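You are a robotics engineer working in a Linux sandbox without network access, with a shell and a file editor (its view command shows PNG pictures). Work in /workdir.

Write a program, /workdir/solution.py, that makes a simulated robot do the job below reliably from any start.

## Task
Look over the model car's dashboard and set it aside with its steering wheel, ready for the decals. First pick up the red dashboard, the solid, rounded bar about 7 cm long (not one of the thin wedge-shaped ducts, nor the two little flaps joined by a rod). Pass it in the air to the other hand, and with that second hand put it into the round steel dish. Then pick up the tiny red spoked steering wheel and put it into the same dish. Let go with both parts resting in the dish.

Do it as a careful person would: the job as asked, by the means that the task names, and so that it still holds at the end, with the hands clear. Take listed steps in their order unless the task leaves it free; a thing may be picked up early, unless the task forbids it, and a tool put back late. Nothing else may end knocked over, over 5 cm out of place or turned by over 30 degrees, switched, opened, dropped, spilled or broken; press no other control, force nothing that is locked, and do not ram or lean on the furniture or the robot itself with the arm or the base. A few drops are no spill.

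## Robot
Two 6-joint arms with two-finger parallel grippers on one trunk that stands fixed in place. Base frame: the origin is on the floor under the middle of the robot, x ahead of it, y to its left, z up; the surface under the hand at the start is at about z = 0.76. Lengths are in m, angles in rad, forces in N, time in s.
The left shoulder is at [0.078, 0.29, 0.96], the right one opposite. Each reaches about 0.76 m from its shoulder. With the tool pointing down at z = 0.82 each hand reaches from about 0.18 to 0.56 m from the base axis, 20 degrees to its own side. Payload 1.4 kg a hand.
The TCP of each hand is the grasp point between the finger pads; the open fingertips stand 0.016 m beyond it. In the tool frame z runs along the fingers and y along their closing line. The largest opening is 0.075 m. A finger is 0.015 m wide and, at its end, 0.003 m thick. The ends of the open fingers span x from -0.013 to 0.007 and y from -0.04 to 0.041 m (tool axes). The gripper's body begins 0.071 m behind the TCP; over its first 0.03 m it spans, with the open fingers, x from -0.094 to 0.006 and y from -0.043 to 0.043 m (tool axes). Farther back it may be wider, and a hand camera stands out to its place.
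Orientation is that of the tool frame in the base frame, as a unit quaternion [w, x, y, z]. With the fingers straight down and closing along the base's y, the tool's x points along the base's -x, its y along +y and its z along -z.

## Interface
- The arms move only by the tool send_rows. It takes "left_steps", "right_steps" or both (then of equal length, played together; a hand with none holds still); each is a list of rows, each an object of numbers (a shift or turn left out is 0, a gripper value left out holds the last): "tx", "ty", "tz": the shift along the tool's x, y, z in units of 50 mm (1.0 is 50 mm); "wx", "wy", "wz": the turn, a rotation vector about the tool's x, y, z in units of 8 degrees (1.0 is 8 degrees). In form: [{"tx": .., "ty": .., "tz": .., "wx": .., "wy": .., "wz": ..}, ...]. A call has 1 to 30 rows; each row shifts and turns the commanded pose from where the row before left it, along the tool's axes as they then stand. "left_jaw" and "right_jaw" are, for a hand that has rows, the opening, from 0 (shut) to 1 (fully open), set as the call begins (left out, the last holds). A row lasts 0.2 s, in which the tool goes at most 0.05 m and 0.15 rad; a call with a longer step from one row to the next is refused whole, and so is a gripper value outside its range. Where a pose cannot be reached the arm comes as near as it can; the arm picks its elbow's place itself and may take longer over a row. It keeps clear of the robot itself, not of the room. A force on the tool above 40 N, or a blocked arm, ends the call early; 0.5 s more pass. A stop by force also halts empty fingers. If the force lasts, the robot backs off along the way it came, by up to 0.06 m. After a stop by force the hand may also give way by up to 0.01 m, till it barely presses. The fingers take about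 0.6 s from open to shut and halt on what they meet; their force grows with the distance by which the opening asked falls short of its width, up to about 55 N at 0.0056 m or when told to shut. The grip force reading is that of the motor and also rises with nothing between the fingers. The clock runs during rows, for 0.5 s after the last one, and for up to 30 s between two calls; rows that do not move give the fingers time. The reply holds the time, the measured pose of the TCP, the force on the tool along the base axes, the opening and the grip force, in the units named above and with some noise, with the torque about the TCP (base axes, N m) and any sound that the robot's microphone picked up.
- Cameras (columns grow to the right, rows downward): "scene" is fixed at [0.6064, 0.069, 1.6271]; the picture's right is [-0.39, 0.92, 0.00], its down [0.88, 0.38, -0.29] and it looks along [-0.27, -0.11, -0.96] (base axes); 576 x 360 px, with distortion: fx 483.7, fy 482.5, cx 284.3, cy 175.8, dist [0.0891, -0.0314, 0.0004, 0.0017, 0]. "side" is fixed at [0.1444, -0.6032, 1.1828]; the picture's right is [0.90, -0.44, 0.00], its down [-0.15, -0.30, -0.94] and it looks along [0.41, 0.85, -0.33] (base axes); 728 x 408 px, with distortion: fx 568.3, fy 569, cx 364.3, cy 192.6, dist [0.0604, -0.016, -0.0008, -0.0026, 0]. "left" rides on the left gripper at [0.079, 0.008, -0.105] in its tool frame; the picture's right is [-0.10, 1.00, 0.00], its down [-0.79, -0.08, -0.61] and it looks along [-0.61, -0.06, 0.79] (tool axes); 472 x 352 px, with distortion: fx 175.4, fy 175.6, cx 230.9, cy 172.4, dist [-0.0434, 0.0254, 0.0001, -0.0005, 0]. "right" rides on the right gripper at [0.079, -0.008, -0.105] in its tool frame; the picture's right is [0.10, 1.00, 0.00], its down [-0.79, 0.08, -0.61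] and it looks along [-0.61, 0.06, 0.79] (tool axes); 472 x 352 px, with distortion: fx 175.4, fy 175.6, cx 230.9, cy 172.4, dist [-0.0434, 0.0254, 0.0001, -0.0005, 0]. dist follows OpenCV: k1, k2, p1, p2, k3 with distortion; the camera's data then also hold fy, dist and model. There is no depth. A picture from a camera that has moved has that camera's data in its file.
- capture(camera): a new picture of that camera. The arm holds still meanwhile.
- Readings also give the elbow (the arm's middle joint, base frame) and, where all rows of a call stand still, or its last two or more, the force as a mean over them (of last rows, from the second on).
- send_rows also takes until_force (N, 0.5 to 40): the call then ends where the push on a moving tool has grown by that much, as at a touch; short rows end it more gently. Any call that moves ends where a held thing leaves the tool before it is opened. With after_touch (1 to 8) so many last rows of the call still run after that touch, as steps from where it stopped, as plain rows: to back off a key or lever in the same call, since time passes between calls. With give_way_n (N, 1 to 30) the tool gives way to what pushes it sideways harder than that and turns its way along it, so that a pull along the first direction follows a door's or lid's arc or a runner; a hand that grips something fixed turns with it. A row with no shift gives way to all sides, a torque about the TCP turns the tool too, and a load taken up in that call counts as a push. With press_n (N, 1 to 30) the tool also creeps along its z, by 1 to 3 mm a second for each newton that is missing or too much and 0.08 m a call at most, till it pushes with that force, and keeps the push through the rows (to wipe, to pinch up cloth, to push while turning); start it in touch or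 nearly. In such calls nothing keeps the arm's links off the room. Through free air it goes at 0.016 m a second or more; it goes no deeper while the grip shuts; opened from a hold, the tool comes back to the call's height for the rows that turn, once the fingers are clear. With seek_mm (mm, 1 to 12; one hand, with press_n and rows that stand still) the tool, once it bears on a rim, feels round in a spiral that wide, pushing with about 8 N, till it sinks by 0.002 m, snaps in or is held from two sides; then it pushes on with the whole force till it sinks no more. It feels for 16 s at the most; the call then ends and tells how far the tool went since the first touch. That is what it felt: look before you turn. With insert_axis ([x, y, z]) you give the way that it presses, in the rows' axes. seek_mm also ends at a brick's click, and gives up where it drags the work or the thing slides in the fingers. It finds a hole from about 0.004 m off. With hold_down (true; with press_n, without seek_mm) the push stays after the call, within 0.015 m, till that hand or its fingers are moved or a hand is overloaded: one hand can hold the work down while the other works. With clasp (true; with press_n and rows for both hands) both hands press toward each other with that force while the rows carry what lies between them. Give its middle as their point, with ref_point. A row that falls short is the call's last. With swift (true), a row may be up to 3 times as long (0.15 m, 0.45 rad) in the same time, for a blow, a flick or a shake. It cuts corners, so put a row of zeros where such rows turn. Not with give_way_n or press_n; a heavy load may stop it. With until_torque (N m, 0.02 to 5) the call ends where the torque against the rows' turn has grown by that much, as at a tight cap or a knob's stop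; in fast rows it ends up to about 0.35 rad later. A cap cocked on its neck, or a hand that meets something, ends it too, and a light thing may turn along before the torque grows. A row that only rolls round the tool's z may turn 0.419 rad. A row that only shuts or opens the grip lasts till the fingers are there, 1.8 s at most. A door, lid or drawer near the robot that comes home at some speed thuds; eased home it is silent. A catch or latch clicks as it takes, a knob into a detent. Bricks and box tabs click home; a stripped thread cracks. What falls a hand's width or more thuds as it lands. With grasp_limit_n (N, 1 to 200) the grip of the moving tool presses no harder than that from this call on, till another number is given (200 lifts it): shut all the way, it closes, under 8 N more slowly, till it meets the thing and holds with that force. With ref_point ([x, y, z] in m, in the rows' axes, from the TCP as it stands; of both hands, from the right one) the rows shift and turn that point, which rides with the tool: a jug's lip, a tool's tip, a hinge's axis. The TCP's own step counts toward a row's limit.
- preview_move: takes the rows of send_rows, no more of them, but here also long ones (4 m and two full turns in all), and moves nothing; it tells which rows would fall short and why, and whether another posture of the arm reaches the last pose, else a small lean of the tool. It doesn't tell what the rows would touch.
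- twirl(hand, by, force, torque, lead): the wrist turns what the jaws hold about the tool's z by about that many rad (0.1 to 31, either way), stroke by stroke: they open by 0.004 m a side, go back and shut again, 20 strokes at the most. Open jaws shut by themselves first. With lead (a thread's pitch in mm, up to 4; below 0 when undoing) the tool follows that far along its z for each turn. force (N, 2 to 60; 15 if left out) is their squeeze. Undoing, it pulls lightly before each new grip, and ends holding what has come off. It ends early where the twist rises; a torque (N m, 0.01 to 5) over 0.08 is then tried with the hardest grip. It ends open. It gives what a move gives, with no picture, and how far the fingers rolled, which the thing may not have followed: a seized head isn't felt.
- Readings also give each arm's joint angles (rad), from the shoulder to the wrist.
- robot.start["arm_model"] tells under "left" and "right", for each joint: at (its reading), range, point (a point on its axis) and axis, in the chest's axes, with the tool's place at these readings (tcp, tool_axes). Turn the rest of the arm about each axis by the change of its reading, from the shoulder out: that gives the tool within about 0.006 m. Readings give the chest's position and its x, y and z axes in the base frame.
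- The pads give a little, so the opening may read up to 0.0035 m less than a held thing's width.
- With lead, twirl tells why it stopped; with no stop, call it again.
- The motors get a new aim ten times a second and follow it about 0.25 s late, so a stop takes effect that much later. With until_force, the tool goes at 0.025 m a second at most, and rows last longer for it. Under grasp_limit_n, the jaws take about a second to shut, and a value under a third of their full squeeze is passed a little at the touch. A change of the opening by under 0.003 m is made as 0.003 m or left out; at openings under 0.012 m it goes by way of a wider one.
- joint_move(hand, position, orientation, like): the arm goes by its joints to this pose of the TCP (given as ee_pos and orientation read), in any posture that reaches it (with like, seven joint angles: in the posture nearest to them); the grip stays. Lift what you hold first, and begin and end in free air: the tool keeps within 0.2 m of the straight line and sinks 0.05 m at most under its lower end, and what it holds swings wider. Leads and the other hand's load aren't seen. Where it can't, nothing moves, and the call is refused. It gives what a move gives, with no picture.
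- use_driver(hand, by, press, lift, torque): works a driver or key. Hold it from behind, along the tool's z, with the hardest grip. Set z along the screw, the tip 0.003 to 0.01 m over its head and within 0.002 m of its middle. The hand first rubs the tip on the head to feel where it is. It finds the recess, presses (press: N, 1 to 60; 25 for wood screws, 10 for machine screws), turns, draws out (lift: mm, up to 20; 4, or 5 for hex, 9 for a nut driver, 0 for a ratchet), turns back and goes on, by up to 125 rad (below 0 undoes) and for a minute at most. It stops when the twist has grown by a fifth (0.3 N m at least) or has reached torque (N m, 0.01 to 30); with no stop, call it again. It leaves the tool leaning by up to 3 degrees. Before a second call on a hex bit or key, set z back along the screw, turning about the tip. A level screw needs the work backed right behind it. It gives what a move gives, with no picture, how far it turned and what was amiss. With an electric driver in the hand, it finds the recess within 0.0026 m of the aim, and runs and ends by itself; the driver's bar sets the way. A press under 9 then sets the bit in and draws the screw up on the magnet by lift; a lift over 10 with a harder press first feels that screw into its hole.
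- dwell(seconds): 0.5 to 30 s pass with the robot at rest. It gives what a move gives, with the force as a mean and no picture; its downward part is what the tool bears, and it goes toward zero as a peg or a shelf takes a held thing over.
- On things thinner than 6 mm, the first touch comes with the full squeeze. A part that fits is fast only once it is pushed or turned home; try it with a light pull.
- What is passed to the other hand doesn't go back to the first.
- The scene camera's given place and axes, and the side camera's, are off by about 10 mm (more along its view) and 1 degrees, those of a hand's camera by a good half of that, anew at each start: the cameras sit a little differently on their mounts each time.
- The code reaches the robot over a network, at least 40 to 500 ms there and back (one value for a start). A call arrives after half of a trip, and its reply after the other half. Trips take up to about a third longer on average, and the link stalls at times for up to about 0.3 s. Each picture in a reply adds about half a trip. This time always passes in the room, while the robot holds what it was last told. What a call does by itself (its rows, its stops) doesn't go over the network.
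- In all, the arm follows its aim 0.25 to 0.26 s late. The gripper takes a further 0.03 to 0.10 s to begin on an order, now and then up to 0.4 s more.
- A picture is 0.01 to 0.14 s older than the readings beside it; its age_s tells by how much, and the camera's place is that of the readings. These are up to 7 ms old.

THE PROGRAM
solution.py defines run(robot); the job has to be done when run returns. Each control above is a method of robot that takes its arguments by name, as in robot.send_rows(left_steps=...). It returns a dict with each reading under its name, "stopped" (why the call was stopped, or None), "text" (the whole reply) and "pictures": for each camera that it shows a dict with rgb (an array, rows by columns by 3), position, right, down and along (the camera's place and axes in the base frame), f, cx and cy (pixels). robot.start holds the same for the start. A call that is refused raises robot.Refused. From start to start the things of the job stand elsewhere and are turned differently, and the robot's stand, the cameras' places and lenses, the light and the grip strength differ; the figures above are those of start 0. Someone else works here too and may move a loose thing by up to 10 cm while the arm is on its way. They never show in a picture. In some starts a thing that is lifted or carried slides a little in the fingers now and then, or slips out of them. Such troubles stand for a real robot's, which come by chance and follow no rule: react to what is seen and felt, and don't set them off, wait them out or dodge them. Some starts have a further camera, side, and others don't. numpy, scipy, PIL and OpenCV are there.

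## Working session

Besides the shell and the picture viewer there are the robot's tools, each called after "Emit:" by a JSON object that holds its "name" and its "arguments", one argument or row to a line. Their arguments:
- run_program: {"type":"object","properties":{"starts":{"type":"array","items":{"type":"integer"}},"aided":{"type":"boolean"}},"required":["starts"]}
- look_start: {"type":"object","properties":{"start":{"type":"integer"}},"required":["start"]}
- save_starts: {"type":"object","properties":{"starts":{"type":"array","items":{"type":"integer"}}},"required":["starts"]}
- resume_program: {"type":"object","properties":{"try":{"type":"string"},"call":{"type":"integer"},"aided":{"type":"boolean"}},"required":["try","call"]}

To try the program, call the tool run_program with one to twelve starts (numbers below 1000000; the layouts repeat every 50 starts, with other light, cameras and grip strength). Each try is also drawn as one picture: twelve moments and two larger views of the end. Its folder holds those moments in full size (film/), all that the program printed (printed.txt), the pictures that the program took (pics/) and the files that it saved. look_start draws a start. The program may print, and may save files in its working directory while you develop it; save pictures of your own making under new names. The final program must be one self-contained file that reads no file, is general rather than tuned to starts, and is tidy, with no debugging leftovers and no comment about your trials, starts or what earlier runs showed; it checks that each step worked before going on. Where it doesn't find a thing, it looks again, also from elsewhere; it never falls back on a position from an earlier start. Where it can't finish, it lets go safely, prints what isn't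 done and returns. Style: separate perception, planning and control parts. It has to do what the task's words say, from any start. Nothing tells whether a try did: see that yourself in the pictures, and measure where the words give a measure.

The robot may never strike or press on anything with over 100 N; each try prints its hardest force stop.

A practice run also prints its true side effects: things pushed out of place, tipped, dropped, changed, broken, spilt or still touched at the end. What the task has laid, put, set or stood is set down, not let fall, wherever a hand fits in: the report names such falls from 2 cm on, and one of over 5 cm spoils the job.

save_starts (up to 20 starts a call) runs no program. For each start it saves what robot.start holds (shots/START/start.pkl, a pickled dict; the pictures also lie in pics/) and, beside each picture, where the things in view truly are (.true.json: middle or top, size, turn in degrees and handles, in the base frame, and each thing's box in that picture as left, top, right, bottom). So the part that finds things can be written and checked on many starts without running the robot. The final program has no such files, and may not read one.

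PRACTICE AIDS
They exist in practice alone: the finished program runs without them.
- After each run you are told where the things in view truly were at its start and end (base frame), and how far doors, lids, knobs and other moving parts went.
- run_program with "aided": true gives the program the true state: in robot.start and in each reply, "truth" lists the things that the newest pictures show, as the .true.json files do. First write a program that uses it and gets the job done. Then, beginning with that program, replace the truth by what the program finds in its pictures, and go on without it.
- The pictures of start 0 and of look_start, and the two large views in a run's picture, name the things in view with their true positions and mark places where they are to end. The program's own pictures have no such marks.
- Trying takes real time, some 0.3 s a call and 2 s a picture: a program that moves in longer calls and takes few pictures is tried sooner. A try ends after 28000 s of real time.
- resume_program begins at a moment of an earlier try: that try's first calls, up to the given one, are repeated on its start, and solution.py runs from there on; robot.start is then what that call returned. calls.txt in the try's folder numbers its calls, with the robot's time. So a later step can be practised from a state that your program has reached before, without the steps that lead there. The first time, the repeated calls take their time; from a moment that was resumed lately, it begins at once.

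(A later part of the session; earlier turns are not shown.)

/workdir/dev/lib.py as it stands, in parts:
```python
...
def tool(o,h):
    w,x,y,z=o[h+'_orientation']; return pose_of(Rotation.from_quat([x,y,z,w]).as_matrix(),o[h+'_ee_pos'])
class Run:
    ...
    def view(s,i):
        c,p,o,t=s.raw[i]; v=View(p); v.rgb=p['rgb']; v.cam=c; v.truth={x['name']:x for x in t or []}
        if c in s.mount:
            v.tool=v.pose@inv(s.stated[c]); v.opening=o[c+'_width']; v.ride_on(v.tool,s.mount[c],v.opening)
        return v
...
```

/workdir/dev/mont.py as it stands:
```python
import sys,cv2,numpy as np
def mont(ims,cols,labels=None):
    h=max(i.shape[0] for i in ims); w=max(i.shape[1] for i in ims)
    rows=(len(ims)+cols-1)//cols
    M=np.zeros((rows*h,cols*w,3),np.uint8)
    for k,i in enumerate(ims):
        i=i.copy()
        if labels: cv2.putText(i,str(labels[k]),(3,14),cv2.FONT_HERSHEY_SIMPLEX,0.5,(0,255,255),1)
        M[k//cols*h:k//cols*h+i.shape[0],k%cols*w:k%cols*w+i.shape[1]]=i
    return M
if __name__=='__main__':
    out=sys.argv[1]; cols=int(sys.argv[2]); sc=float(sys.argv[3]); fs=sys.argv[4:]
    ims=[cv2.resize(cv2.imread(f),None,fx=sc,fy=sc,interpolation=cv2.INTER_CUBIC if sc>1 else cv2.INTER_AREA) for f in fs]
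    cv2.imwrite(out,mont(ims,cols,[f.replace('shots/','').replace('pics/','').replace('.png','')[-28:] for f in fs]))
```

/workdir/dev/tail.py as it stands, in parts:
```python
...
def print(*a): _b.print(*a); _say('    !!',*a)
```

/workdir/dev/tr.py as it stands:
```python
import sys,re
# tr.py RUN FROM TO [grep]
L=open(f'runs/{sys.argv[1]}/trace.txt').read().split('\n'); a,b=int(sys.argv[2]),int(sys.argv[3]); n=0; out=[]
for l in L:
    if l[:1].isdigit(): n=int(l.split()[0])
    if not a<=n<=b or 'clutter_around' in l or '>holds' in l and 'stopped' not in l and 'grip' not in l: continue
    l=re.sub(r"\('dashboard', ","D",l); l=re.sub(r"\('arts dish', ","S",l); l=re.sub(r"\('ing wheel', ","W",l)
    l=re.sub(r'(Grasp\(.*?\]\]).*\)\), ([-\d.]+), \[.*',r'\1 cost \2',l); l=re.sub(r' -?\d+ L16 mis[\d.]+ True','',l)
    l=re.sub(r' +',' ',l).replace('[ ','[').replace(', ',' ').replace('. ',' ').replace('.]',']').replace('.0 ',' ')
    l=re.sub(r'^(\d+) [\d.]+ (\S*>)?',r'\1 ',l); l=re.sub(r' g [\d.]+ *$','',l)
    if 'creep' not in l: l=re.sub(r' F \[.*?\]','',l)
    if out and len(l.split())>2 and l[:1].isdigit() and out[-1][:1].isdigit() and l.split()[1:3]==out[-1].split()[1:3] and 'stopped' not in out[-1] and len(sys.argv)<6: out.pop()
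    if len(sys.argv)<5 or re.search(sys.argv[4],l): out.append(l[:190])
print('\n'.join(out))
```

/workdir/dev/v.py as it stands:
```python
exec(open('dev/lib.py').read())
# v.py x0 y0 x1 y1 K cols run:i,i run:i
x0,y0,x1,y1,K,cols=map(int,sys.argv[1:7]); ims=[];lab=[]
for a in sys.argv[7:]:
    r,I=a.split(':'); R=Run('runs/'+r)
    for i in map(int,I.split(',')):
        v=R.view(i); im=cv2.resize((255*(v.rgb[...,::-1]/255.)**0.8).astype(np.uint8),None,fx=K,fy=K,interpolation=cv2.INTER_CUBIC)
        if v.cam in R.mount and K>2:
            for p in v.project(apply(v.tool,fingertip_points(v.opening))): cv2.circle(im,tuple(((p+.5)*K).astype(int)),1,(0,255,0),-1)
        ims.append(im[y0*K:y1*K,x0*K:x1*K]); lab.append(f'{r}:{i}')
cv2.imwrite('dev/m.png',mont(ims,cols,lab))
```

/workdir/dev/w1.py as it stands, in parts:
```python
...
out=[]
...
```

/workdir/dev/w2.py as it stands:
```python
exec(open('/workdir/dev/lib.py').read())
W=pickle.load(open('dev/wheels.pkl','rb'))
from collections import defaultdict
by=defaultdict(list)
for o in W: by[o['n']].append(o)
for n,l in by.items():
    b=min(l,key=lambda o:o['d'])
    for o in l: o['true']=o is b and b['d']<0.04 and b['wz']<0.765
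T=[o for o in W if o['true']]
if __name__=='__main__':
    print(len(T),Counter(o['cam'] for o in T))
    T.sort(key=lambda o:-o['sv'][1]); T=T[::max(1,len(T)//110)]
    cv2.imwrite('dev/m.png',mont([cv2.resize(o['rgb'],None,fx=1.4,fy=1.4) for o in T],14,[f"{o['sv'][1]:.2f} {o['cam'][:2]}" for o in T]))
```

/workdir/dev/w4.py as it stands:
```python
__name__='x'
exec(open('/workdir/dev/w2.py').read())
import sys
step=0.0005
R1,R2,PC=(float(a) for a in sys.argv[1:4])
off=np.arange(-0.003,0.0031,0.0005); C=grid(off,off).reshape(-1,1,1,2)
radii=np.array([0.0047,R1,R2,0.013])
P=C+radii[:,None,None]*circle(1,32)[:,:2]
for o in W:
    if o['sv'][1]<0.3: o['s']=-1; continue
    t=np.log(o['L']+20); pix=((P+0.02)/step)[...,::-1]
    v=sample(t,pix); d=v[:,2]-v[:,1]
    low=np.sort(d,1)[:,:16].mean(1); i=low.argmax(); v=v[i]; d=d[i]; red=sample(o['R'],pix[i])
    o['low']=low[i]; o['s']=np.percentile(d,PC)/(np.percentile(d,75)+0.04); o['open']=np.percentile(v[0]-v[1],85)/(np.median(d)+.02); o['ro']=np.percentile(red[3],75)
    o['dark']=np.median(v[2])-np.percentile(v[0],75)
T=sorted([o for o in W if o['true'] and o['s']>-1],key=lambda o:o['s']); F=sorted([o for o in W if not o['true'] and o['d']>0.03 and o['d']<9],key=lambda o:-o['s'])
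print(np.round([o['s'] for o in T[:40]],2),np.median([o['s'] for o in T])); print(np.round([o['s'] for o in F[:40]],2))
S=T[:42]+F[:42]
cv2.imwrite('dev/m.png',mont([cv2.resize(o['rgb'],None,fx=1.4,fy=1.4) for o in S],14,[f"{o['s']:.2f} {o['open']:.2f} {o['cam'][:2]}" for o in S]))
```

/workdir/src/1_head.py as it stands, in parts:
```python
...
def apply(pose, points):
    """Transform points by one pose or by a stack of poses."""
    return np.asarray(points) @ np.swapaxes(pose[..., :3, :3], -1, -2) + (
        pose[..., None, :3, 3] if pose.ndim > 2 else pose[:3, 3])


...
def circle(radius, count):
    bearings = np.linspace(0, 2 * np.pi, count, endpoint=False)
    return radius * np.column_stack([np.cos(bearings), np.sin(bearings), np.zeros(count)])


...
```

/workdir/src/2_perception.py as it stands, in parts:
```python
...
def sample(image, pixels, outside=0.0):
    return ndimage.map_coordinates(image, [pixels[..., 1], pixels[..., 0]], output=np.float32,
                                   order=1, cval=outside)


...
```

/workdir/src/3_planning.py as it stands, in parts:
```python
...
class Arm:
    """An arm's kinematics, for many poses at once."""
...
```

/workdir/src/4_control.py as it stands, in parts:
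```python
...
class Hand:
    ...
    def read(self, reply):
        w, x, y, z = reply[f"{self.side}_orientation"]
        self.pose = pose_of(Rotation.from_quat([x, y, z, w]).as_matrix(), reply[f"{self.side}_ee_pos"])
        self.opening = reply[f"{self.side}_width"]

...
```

View /workdir/dev/m.png

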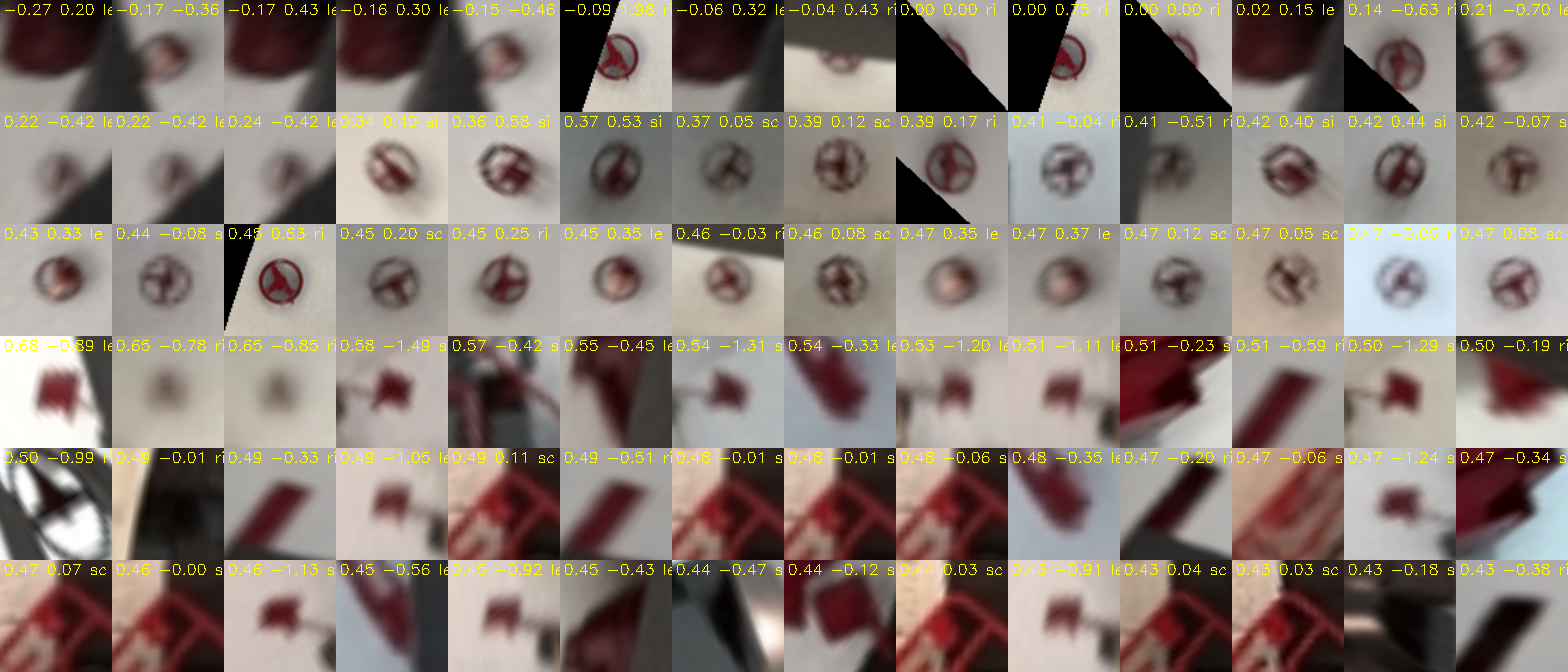

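```bash
cd /workdir && cat >> dev/w4.py <<'EOF'
def ok(o): return o['s']>0.25 and o['open']>-0.45 and o['ro']<0.12 and o['even']<0.3
for o in W:
    if o['s']>-1:
        v=sample(np.log(o['L']+20),((circle(0.013,32)[:,:2]+0.02)/step)[...,::-1]); o['even']=np.subtract(*np.percentile(v,[85,25]))
T=[o for o in T if o['s']>0.1]
for k in('open','ro','even','low'): print(k,np.round(np.percentile([o[k] for o in T if o['sv'][1]>.35],[0,2,5,50,95,98,100]),2))
T=[o for o in T if not ok(o)]; F=[o for o in F if o['s']>-1 and ok(o)]; print(len(T),len(F))
S=T[:28]+F[:56]
for o in F: print(o['n'],o['m'][:2],*[round(o[k],2) for k in('s','open','ro','even','low','red')])
cv2.imwrite('dev/m.png',mont([cv2.resize(o['rgb'],None,fx=1.4,fy=1.4) for o in S],14,[f"{o['true']*1} {o['open']:.2f} {o['sv'][1]:.2f}" for o in S]))
EOF
python dev/w4.py 0.0073 0.0105 10 | tail -n +5
```

```text
open [-0.73 -0.29 -0.14  0.14  0.58  0.62  0.73]
ro [-0.01 -0.01 -0.    0.01  0.03  0.03  0.06]
even [0.01 0.02 0.02 0.06 0.26 0.33 0.42]
low [0.06 0.15 0.18 0.36 0.72 0.87 0.96]
21 10
008_start0:44 [0.399 0.139] 0.5 -0.38 0.08 0.15 0.24 0.29
006_start0:65 [0.391 0.153] 0.43 -0.32 0.12 0.12 0.25 0.29
006_start1:87 [0.467 0.081] 0.39 -0.2 0.04 0.08 0.33 0.33
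006_start1:84 [0.48  0.074] 0.38 -0.38 0.05 0.16 0.27 0.32
008_start2:154 [0.405 0.065] 0.37 -0.08 0.08 0.06 0.29 0.29
008_start1:183 [ 0.601 -0.055] 0.32 -0.25 0.04 0.19 0.33 0.41
008_start3:47 [0.391 0.144] 0.3 -0.23 0.12 0.11 0.23 0.3
006_start4:69 [ 0.393 -0.004] 0.29 -0.33 0.08 0.1 0.21 0.32
008_start2:45 [0.434 0.031] 0.28 -0.17 0.09 0.17 0.46 0.34
008_start1:94 [0.456 0.067] 0.25 -0.1 0.03 0.19 0.36 0.34
```

View /workdir/dev/m.png

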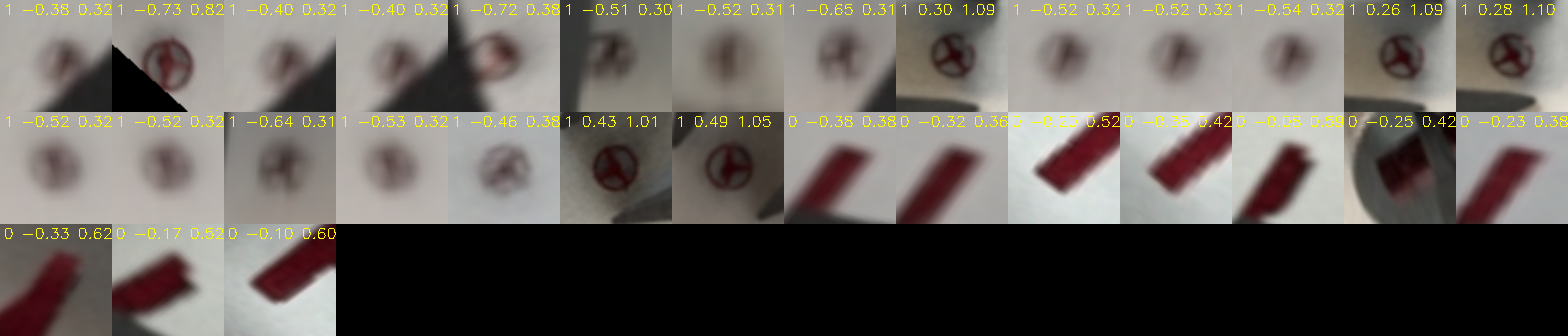

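```bash
cd /workdir && python dev/v.py 110 50 370 250 2 3 008_start2:417,421,431,446,452,455
```

```text
(no output)
```

View /workdir/dev/m.png

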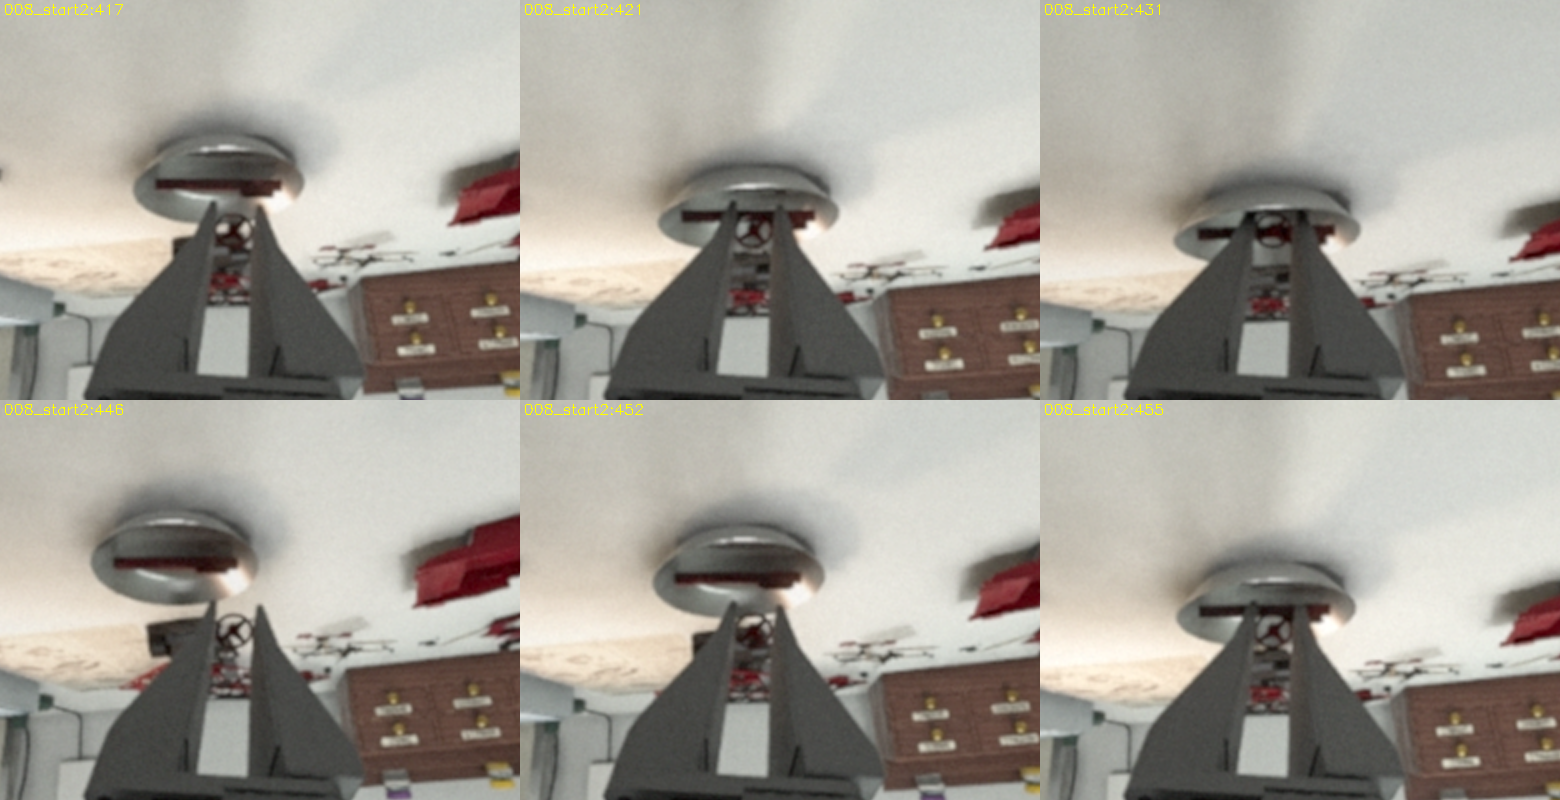

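```bash
cd /workdir && python - <<'EOF'
import pickle,glob
seen=set()
for f in sorted(glob.glob('runs/*/log.pkl')):
    L=pickle.load(open(f,'rb'))
    for i,(n,k,r) in enumerate(L):
        for key in r:
            if key not in seen:
                seen.add(key); print(f,i,repr(key),str(r[key])[:100] if key not in('pictures','text','truth','arm_model') else '')
L=pickle.load(open('runs/008_start3/log.pkl','rb'))
c=0
for i,(n,k,r) in enumerate(L):
    if 'reach' in r.get('text',''):
        c+=1
        if c<3: print(i,r['text'])
EOF
```

```text
runs/002_start0/log.pkl 0 'stopped' None
runs/002_start0/log.pkl 0 'text' 
runs/002_start0/log.pkl 0 'time' 0.0
runs/002_start0/log.pkl 0 'left_ee_pos' [0.3014, 0.145, 0.9682]
runs/002_start0/log.pkl 0 'left_orientation' [0.001, 0.002, 1.0, 0.003]
runs/002_start0/log.pkl 0 'left_contact_force' [-0.5, 1.4, -0.5]
runs/002_start0/log.pkl 0 'left_wrist_torque' [0.0, 0.01, -0.01]
runs/002_start0/log.pkl 0 'left_width' 0.075
runs/002_start0/log.pkl 0 'left_grip_force' 0.0
runs/002_start0/log.pkl 0 'left_joint angles' [0.501, 0.201, 0.0, 1.649, 1.29, 1.576, 0.497]
runs/002_start0/log.pkl 0 'left_elbow' [0.1239, 0.2651, 1.2189]
runs/002_start0/log.pkl 0 'right_ee_pos' [0.3016, -0.1426, 0.9682]
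runs/002_start0/log.pkl 0 'right_orientation' [-0.001, 0.001, 1.0, 0.004]
runs/002_start0/log.pkl 0 'right_contact_force' [0.2, 0.1, 0.4]
runs/002_start0/log.pkl 0 'right_wrist_torque' [0.0, 0.04, 0.01]
runs/002_start0/log.pkl 0 'right_width' 0.075
runs/002_start0/log.pkl 0 'right_grip_force' 0.0
runs/002_start0/log.pkl 0 'right_joint angles' [0.499, 0.202, 0.0, 1.649, 1.288, 1.564, 0.501]
runs/002_start0/log.pkl 0 'right_elbow' [0.124, -0.2651, 1.2188]
runs/002_start0/log.pkl 0 'chest position' [0.0, -0.0001, 0.9601]
runs/002_start0/log.pkl 0 'chest axes' [[1.0, -0.0002, 0.0], [0.0002, 1.0, 0.0], [0.0, 0.0, 1.0]]
runs/002_start0/log.pkl 0 'truth' 
runs/002_start0/log.pkl 0 'pictures' 
runs/002_start0/log.pkl 0 'arm_model' 
runs/002_start0/log.pkl 1 "left joints allow a turn about the tool's z of" [2.443, -1.745]
runs/002_start0/log.pkl 2 'left_mean force' [-2.57, 0.22, 0.46]
runs/002_start0/log.pkl 2 'right_mean force' [0.16, -0.01, 0.05]
runs/002_start0/log.pkl 7 'taken' 
runs/002_start0/log.pkl 31 'stopped in row 12 (left hand)' the force on the tool changed by as much as was asked; the commanded pose now lies on the row's line
runs/002_start0/log.pkl 35 'left hand would fall short' row 1 (row 1: joint 4 at its end (1 is at the shoulder); short by 0.105 m and 0.0 rad; no clear post
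runs/003_start0/log.pkl 4 "right joints allow a turn about the tool's z of" [2.793, -1.571]
runs/005_start0/log.pkl 29 'stopped in row 3 (left hand)' the held thing left the tool; the commanded pose is now the measured one
runs/006_start0/log.pkl 106 'heard' thud
runs/006_start0/log.pkl 106 'stopped in row 13 (left hand)' the held thing left the tool; the commanded pose is now the measured one
runs/007_start1/log.pkl 253 'left hand out of reach, approached as far as the arm can' row 19 (row 19: the arm would meet the other arm; short by 0.003 m and 0.0 rad)
runs/008_start2/log.pkl 506 'stopped in row 5 (right hand)' the held thing left the tool; the commanded pose is now the measured one
runs/008_start3/log.pkl 210 'right hand out of reach, approached as far as the arm can' row 27 (row 27: the arm would meet the robot's body; short by 0.01 m and 0.0 rad)
69 time: 122.4
left_ee_pos: [0.4535, 0.0714, 0.8461]
left_orientation: [-0.046, 0.261, 0.891, -0.369]
left_contact_force: [2.2, -3.7, -4.2]
left_wrist_torque: [-0.52, -1.48, 0.03]
left_width: 0.0291
left_grip_force: 0.1
left_joint angles: [0.295, 1.107, 0.0, 0.838, 1.304, 0.815, -0.316]
left_elbow: [0.3051, 0.2258, 1.0781]
left hand out of reach, approached as far as the arm can: row 5 (row 5: joint 4 at its end (1 is at the shoulder); short by 0.005 m and 0.035 rad)
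right_ee_pos: [0.3892, 0.0596, 0.8299]
right_orientation: [-0.349, 0.878, -0.298, 0.136]
right_contact_force: [-1.1, -2.0, 1.5]
right_wrist_torque: [-0.04, 0.01, 0.02]
right_width: 0.0058
right_grip_force: 21.2
right_joint angles: [0.935, 0.518, 0.0, 2.133, -0.278, 1.614, -1.571]
right_elbow: [0.15, -0.179, 1.1889]
left joints allow a turn about the tool's z of: [1.745, -2.443]
chest position: [0.0001, 0.0, 0.96]
chest axes: [[1.0, 0.0, 0.0], [0.0, 1.0, 0.0], [0.0, 0.0, 1.0]]
70 time: 124.1
left_ee_pos: [0.4465, 0.0748, 0.8499]
left_orientation: [-0.055, 0.254, 0.892, -0.368]
left_contact_force: [1.1, -3.0, -5.1]
left_wrist_torque: [-0.4, -1.45, 0.02]
left_width: 0.0291
left_grip_force: 0.1
left_joint angles: [0.293, 1.082, 0.0, 0.874, 1.312, 0.817, -0.314]
left_elbow: [0.302, 0.2269, 1.0838]
left hand out of reach, approached as far as the arm can: row 5 (row 5: joint 4 at its end (1 is at the shoulder); short by 0.005 m and 0.017 rad)
right_ee_pos: [0.3892, 0.0596, 0.8299]
right_orientation: [-0.349, 0.878, -0.298, 0.136]
right_contact_force: [-1.1, -1.5, 1.2]
right_wrist_torque: [-0.02, 0.0, 0.01]
right_width: 0.0058
right_grip_force: 21.2
right_joint angles: [0.935, 0.518, 0.0, 2.133, -0.278, 1.614, -1.571]
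right_elbow: [0.15, -0.179, 1.1889]
left joints allow a turn about the tool's z of: [1.745, -2.443]
chest position: [0.0001, 0.0, 0.96]
chest axes: [[1.0, 0.0, 0.0], [0.0, 1.0, 0.0], [0.0, 0.0, 1.0]]
```

```bash
cd /workdir && python dev/tr.py 008_start3 62 80 . all | cut -c1-150; cat dev/j4.py; python - <<'EOF'
import pickle,numpy as np
np.set_printoptions(suppress=True,precision=1)
L=pickle.load(open('/workdir/runs/008_start3/log.pkl','rb'))
print(np.degrees(L[0][2]['arm_model']['left']['range']))
for i in range(60,80):
    r=L[i][2]
    if 'left_width' in r: print(i,np.degrees(r['left_joint angles']),r['left_contact_force'],r['left_wrist_torque'],r['right_contact_force'],r['right_wrist_torque'],r['left_elbow'])
EOF
```

```text
63 left [D[417 51 819] 151 49) S[579 -30 768] 105 0) W[505 -228 762] -55 0)]
64 right [D[417 51 819] 151 49) S[579 -30 768] 105 0) W[505 -228 762] -55 0)]
 fit_fingers ([[3.3 12 -0.4] ypr[-7 5 -1]] 1.0000)
 locate_other_hand [[384.5 46.9 820.7] ypr[-37 -10 -137]]
65 set_opening r 1 [[389.1 59.4 829.9] ypr[-38 -2 -136]] w 5.8
66 holds r 2 [[389.1 59.5 829.9] ypr[-38 -2 -136]] w 5.8
67 set_opening l 1 [[413.9 48 827.2] ypr[150 -0 -135]] w 29.1
68 release l 12 [[461.8 66.9 853.2] ypr[150 9 -137]] w 29.1
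69 release l 9 [[453.5 71.4 846.1] ypr[150 6 -137]] w 29.1
70 release l 9 [[446.5 74.8 849.9] ypr[150 5 -137]] w 29.1
71 release l 9 [[459.7 71.1 862 ] ypr[150 9 -137]] w 29.1
73 holds r 2 [[389.3 59.7 829.9] ypr[-38 -2 -136]] w 5.8
74 travel l 30 [[248 372.6 937.6] ypr[177 -2 -171]] w 29.1
75 travel l 10 [[227.1 404.2 944.3] ypr[180 -3 -175]] w 29.1
 plan_release ([[565.2 -17.7 783 ] ypr[-48 5 -160]] 4.8666)
76 travel r 30 [[558.2 -13.4 823.1] ypr[-48 4 -159]] w 5.8
77 travel r 7 [[565 -16.3 821.8] ypr[-48 5 -160]] w 5.8
79 right [D[587 -28 806] 138 72) S[579 -30 768] 105 0) W[505 -228 762] -55 0)]
 find_dishes (Dish([0.578 -0.033 0.777]))
 locate_dish Dish([0.5782 -0.0337 0.7798])
80 travel r 7 [[559.7 -17.4 803.6] ypr[-48 5 -160]] w 5.8
exec(open('dev/lib.py').read())
D=[]
for f in sorted(glob.glob('runs/*/log.pkl')):
    for i,(n,k,o) in enumerate(pickle.load(open(f,'rb'))):
        if n=='send_rows' or n=='start':
            for h in('left','right'):
                if n=='start' or h+'_steps' in k: D.append((*np.degrees(np.delete(o[h+'_joint angles'],2)),norm(o[h+'_wrist_torque']),f[5:-8]+':'+str(i)+h[0]))
X=np.array([d[:7] for d in D])
for lo in range(20,170,10):
    m=(X[:,4]>=lo)&(X[:,4]<lo+10)&(X[:,6]<0.45)
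    if m.any(): print(lo,m.sum(),X[m,3].min().round(1),X[m,3].max().round(1))
for d in D:
    if d[6]>0.45 and not (d[7].startswith('008_start3') and d[7][-1]=='r'): print(np.round(d[:7],1),d[7])
print('---')
for d in D:
    if d[4]<72 and d[3]>68: print(np.round(d[:7],1),d[7])
[[-148.  173.]
 [ -88.  118.]
 [   0.    0.]
 [   2.  175.]
 [ -88.   88.]
 [   2.  178.]
 [-118.  118.]]
60 [ 21.   61.3   0.   58.   69.8  46.2 -12.8] [-1.3, 0.4, 0.2] [0.09, -0.01, 0.02] [-2.1, -3.0, 1.1] [-0.04, 0.05, 0.04] [0.2949, 0.2098, 1.0869]
61 [ 21.   61.3   0.   58.   69.8  46.2 -12.8] [-0.2, 1.1, 0.2] [0.06, -0.04, 0.01] [-1.2, -2.6, 2.1] [-0.07, 0.02, -0.02] [0.2949, 0.2098, 1.0869]
62 [ 21.   61.3   0.   58.   69.8  46.2 -12.8] [-2.1, 0.6, 1.4] [0.04, -0.03, 0.02] [-2.1, -3.4, 1.5] [-0.05, 0.07, -0.02] [0.2949, 0.2098, 1.0869]
65 [ 21.   61.3   0.   58.   69.7  46.2 -12.8] [-0.9, 0.5, 0.7] [0.05, 0.02, 0.06] [-1.1, -2.0, 1.9] [0.04, -0.01, 0.0] [0.2949, 0.2098, 1.0869]
66 [ 21.   61.3   0.   58.   69.7  46.2 -12.8] [-0.1, 0.3, 0.7] [0.01, 0.0, 0.05] [-1.4, -2.0, 0.9] [0.0, 0.0, 0.01] [0.2949, 0.2098, 1.0869]
67 [ 21.   61.3   0.   58.1  69.6  46.  -12.8] [4.5, -0.4, 0.0] [0.06, 0.02, -0.03] [-1.3, -1.6, 1.6] [0.01, 0.03, 0.0] [0.2949, 0.2098, 1.0869]
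68 [ 17.   63.    0.   46.6  73.8  46.2 -18.4] [-11.3, -0.6, -3.3] [-0.35, -1.06, 0.03] [-1.4, -0.9, 0.8] [-0.01, -0.01, 0.0] [0.3041, 0.2252, 1.08]
69 [ 16.9  63.4   0.   48.   74.7  46.7 -18.1] [2.2, -3.7, -4.2] [-0.52, -1.48, 0.03] [-1.1, -2.0, 1.5] [-0.04, 0.01, 0.02] [0.3051, 0.2258, 1.0781]
70 [ 16.8  62.    0.   50.1  75.2  46.8 -18. ] [1.1, -3.0, -5.1] [-0.4, -1.45, 0.02] [-1.1, -1.5, 1.2] [-0.02, 0.0, 0.01] [0.302, 0.2269, 1.0838]
71 [ 16.8  61.3   0.   47.7  74.4  46.8 -18.2] [-13.0, -1.0, -5.7] [-0.44, -1.5, 0.01] [-2.4, -1.7, 2.1] [-0.03, 0.0, -0.01] [0.301, 0.2269, 1.087]
72 [ 16.8  61.3   0.   47.7  74.4  46.8 -18.2] [-10.9, -1.1, -4.3] [-0.43, -1.55, 0.01] [-1.4, -1.5, 1.1] [-0.06, 0.02, -0.01] [0.301, 0.2269, 1.087]
73 [ 16.8  61.3   0.   47.7  74.4  46.8 -18.2] [-12.5, -0.4, -4.4] [-0.45, -1.47, 0.02] [-1.7, -2.1, 1.5] [0.0, -0.02, -0.01] [0.301, 0.2269, 1.087]
74 [-21.8  -1.    0.  116.1  70.1  82.8 -25.3] [2.4, 0.7, -0.3] [0.01, 0.01, 0.0] [-2.2, -1.6, 0.9] [-0.02, 0.01, 0.0] [0.074, 0.306, 1.2241]
75 [-28.6  -2.7   0.  116.1  71.6  86.7 -28.8] [2.4, 1.3, 1.0] [-0.01, -0.05, 0.02] [-1.5, -1.2, 0.8] [-0.03, 0.01, 0.02] [0.067, 0.304, 1.2239]
76 [-28.6  -2.7   0.  116.2  71.6  86.7 -28.8] [2.7, 0.4, 0.6] [-0.02, -0.03, 0.02] [-7.1, -2.4, 0.6] [-0.03, -0.04, -0.04] [0.067, 0.304, 1.2239]
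77 [-28.6  -2.7   0.  116.2  71.6  86.7 -28.8] [2.7, 1.4, 1.2] [-0.01, -0.03, -0.01] [-6.4, -3.1, -0.6] [0.05, -0.04, -0.06] [0.067, 0.304, 1.2239]
78 [-28.6  -2.7   0.  116.2  71.6  86.7 -28.8] [1.7, 0.8, 0.4] [-0.03, -0.06, 0.02] [-7.7, -3.3, -0.1] [-0.01, -0.05, -0.06] [0.067, 0.304, 1.2239]
```

```bash
cd /workdir && python dev/j4.py; ls runs/008_start3 runs/008_start3/film; python - <<'EOF'
exec(open('/workdir/dev/lib.py').read())
L=pickle.load(open('/workdir/runs/008_start3/log.pkl','rb'))
a=Arm(L[0][2],'left'); print(a.points,a.axes,a.tool,np.degrees(a.home))
print(apply(inv(a.tool),a.points))
EOF
```

```text
20 1 -36.4 -36.4
30 8 49.7 51.2
40 59 -33.1 83.5
50 14 55.6 71.4
60 43 19.2 86.2
70 146 -87.4 87.8
80 890 -87.0 88.0
90 906 -85.7 87.4
100 155 -34.5 87.5
110 54 -21.1 59.0
120 3 52.1 87.8
130 9 -64.1 48.2
140 9 -87.6 87.4
150 20 -88.1 78.8
[ 17.   63.   46.6  73.8  46.2 -18.4   1.1] 008_start3:68l
[ 16.9  63.4  48.   74.7  46.7 -18.1   1.6] 008_start3:69l
[ 16.8  62.   50.1  75.2  46.8 -18.    1.5] 008_start3:70l
[ 16.8  61.3  47.7  74.4  46.8 -18.2   1.6] 008_start3:71l
---
[ 20.9  59.6  57.7  71.7  47.3 -10.8   0. ] 006_start4:37l
[ 20.9  60.   57.2  72.   46.  -12.9   0.1] 006_start4:38l
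[ 20.9  60.2  56.9  72.1  45.9 -12.9   0. ] 006_start4:61l
[ 20.5  53.4  59.6  71.4  52.4 -25.8   0.1] 007_start1:92l
[ 20.8  61.1  58.2  69.5  47.  -10.8   0.1] 007_start4:34l
[ 20.8  61.4  57.9  70.1  45.9 -12.9   0.1] 007_start4:35l
[ 20.8  61.4  57.9  70.1  45.9 -12.9   0.1] 007_start4:40l
[ 20.8  61.5  57.9  70.1  45.9 -12.9   0.1] 007_start4:45l
[ 20.8  61.5  57.8  70.1  45.8 -12.9   0.1] 007_start4:58l
[ 20.8  61.6  57.8  70.1  45.8 -12.9   0.1] 007_start4:62l
[ 20.8  61.5  57.8  69.7  45.8 -13.    0. ] 007_start4:67l
[ 16.8  63.1  46.8  82.7  46.1 -18.4   0.1] 007_start4:68l
[ 16.5  58.4  55.3  76.4  44.7 -23.2   0. ] 008_start0:67l
[ 15.9  55.4  60.1  71.8  41.4 -28.8   0. ] 008_start1:98l
[ 20.9  62.7  55.3  70.9  46.1 -12.6   0.1] 008_start2:147l
[ 21.   62.8  55.2  70.9  46.  -12.6   0.1] 008_start2:152l
[ 21.   62.8  55.1  70.9  46.  -12.6   0.1] 008_start2:157l
[ 21.   62.9  55.   70.9  46.  -12.6   0.1] 008_start2:171l
[ 21.1  62.9  55.1  70.7  46.  -12.6   0.1] 008_start2:176l
[ 17.1  64.7  44.2  83.5  46.2 -18.    0. ] 008_start2:177l
[ 20.9  61.2  57.9  69.8  46.3 -12.8   0.1] 008_start3:39l
[ 20.9  61.2  57.9  69.8  46.3 -12.8   0.1] 008_start3:40l
[ 20.9  61.2  58.   69.8  46.2 -12.8   0.1] 008_start3:45l
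[ 20.9  61.2  58.   69.8  46.2 -12.8   0.1] 008_start3:49l
[ 21.   61.3  58.   69.8  46.2 -12.8   0.1] 008_start3:62l
[ 21.   61.3  58.1  69.6  46.  -12.8   0.1] 008_start3:67l
[ 17.   63.   46.6  73.8  46.2 -18.4   1.1] 008_start3:68l
[ 16.9  63.4  48.   74.7  46.7 -18.1   1.6] 008_start3:69l
[ 16.8  62.   50.1  75.2  46.8 -18.    1.5] 008_start3:70l
[ 16.8  61.3  47.7  74.4  46.8 -18.2   1.6] 008_start3:71l
[24.5 79.6 19.1 83.6 70.2 52.9  0.1] 008_start3:219r
[24.8 79.9 17.9 84.3 69.9 48.8  0.1] 008_start3:220r
[24.8 80.  17.7 84.3 69.9 44.8  0.1] 008_start3:221r
[25.5 76.5 22.8 82.9 67.7 48.3  0.1] 008_start3:222r
[25.5 76.5 22.8 82.9 67.7 48.3  0.1] 008_start3:223r
[25.4 78.6 17.4 85.6 67.7 47.6  0.1] 008_start3:225r
[25.3 79.1 16.  86.2 68.  47.2  0.1] 008_start3:226r
[25.4 79.1 16.2 86.1 68.  47.2  0.1] 008_start3:227r
[-12.9  23.9 107.4  87.1  71.7 -56.8   0.1] 008_start3:253r
[-12.9  23.9 107.4  87.3  71.7 -56.8   0.1] 008_start3:254r
[-10.2  24.2 106.8  87.6  70.1 -90.    0. ] 008_start3:255r
runs/008_start3:
calls.txt
film
film.png
log.pkl
mount.pkl
pics
printed.txt
solution.py
trace.txt

runs/008_start3/film:
00_0s.png
01_33s.png
02_71s.png
03_122s.png
04_185s.png
05_253s.png
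06_340s.png
07_451s.png
08_578s.png
09_715s.png
10_824s.png
11_871s.png
[[0.0602 0.3    0.9191]
 [0.0777 0.2903 0.96  ]
 [0.1262 0.2637 1.2181]
 [0.3459 0.1427 1.2453]
 [0.381  0.1235 1.1716]
 [0.3467 0.1424 1.136 ]] [[ 0.      0.     -1.    ]
 [ 0.482   0.8762  0.    ]
 [ 0.482   0.8762  0.    ]
 [ 0.482   0.8762  0.    ]
 [ 0.8762 -0.482   0.0079]
 [-0.0084  0.0012  1.    ]] [[-1.     -0.0011  0.0084  0.3038]
 [-0.0011  1.     -0.0012  0.1422]
 [-0.0084 -0.0012 -1.      1.0046]
 [ 0.      0.      0.      1.    ]] [28.7997 12.11   85.4698 81.9702 90.1698 28.8799]
[[ 0.2442  0.1581  0.0833]
 [ 0.2264  0.1483  0.0425]
 [ 0.1757  0.1214 -0.2151]
 [-0.0441  0.0002 -0.2403]
 [-0.0786 -0.019  -0.1663]
 [-0.044  -0.     -0.131 ]]
```

```bash
cd /workdir && python dev/tr.py 008_start2 306 322 . all | cut -c1-110; python - <<'EOF'
exec(open('/workdir/dev/lib.py').read())
for r in ['008_start0','008_start1','008_start2','008_start3','007_start4']:
  R=Run('runs/'+r); out=[]
  for i in R.raw:
    v=R.view(i)
    if v.cam in R.mount:
        T=tool(R.raw[i][2],v.cam); d=(v.tool-T)[:3,3]*1000
        if norm(d)>1.2: out.append((i,d.round(1).tolist()))
  print(r,len(R.raw),out[:12])
EOF
```

```text
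306 right [D[621 -134 773] -106 27) S[624 -136 768] -136 0) W[573 -226 762] -145 0)]
 find_wheels (Part([572.5 -218.5]))
307 creep r 6 [[570.4 -220.3 792.6] ypr[80 -5 -179]] F [-6.9 0.7 0.5] w 38.9
308 creep r 6 [[570.8 -220.2 790.1] ypr[80 -5 -179]] F [-5 0.5 0.7] w 38.9
309 creep r 5 [[571.2 -219.5 787.2] ypr[80 -5 -179]] F [-6.5 -1.6 1.4] w 38.9
310 creep r 5 [[571.8 -219.4 785.3] ypr[80 -5 -179]] F [-5.9 -0.9 0.4] w 38.9
311 creep r 5 [[572.4 -218.8 781.8] ypr[80 -5 -179]] F [-7.4 -1.2 1.9] w 38.9
312 creep r 5 [[575 -218 782] ypr[80 -5 -180]] F [-2.2 0 1.0] w 38.9
313 creep r 5 [[574.8 -217.8 778.3] ypr[80 -5 -180]] F [-1.5 -1.6 2.0] w 38.9
314 creep r 6 [[573.2 -218 774.8] ypr[80 -5 -180]] F [0.8 0.5 1.0] w 38.9
315 creep r 5 [[573.1 -218 773 ] ypr[80 -5 -180]] F [0.2 -0.2 1.6] w 38.9
316 creep r 5 [[573.5 -218.2 772.2] ypr[80 -5 180]] F [0.3 -0.1 3.9] w 38.9
317 creep r 5 [[573.6 -218.1 772.2] ypr[80 -5 -180]] F [-1.3 -2 2.7] w 38.9
318 creep r 5 [[573.3 -218 772.1] ypr[80 -5 -180]] F [1 -0.3 4.8] w 38.9
319 creep r 6 [[573.5 -218.5 772.2] ypr[80 -5 -180]] F [0.4 0.5 1.5] w 38.9
320 right [D[621 -134 773] -106 27) S[624 -136 768] -136 0) W[573 -226 762] -145 0)]
 find_wheels (Part([574.5 -220 ]))
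321 travel r 7 [[570.8 -220 781 ] ypr[79 -5 -178]] w 38.9
322 travel r 6 [[574.7 -220.3 791.3] ypr[80 -5 -180]] w 38.9
008_start0 29 [(44, [-1.0, 2.0, 0.3]), (49, [-0.9, 2.1, 0.0]), (63, [-0.9, 2.2, 0.3]), (75, [-0.4, 2.3, -0.1]), (78, [-0.5, 2.2, 0.2]), (94, [-0.5, 2.4, 0.5]), (98, [-0.1, 2.4, 0.4]), (113, [-0.4, 2.3, -0.0]), (118, [-0.4, 2.4, -0.1]), (125, [-0.8, 2.3, -0.1]), (128, [-0.8, 2.3, 0.2]), (140, [-0.6, 2.4, -0.1])]
008_start1 42 [(64, [-2.0, -1.0, -0.5]), (68, [-2.0, -1.2, -0.2]), (82, [-2.0, -0.8, -0.6]), (87, [-2.0, -1.0, -0.5]), (94, [-1.9, -1.0, -0.4]), (105, [-2.1, -0.9, -0.3]), (108, [-2.2, -0.7, -0.5]), (117, [-1.8, -0.9, -0.5]), (123, [-2.0, -0.8, 0.1]), (130, [-2.0, -1.0, 0.2]), (134, [-1.8, -1.1, 0.4]), (138, [-2.0, -0.5, 0.3])]
008_start2 90 [(45, [0.6, 1.2, 1.0]), (50, [0.4, 1.3, 1.3]), (64, [0.2, 1.3, 1.1]), (71, [0.4, 1.1, 1.1]), (78, [0.2, 1.3, 1.0]), (85, [0.5, 1.3, 1.1]), (154, [0.5, 1.5, 1.5]), (159, [0.1, 1.4, 1.1]), (173, [0.8, 1.5, 1.0]), (185, [0.5, 0.9, 0.8]), (188, [0.9, 0.8, 1.1]), (191, [0.9, 0.9, 1.1])]
008_start3 67 [(47, [-0.4, -1.5, -0.6]), (51, [-0.5, -1.5, -0.6]), (64, [-0.5, -1.6, -0.4]), (79, [-0.9, -1.4, -0.1]), (82, [-0.5, -1.5, -0.1]), (93, [-0.8, -1.4, -0.1]), (98, [-0.8, -1.4, -0.5]), (152, [-0.6, -1.6, -0.2]), (205, [-1.0, -0.7, 0.1]), (257, [-0.7, -0.8, 0.6]), (280, [0.1, -1.6, -1.2]), (292, [-0.3, -1.4, -1.3])]
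007_start4 29 [(42, [-0.0, 1.2, 0.8]), (47, [-0.5, 1.1, 0.6]), (60, [-0.0, 1.4, 0.5]), (64, [0.0, 1.1, 0.7]), (90, [0.7, 1.0, 0.5]), (94, [0.4, 1.1, 0.7])]
```

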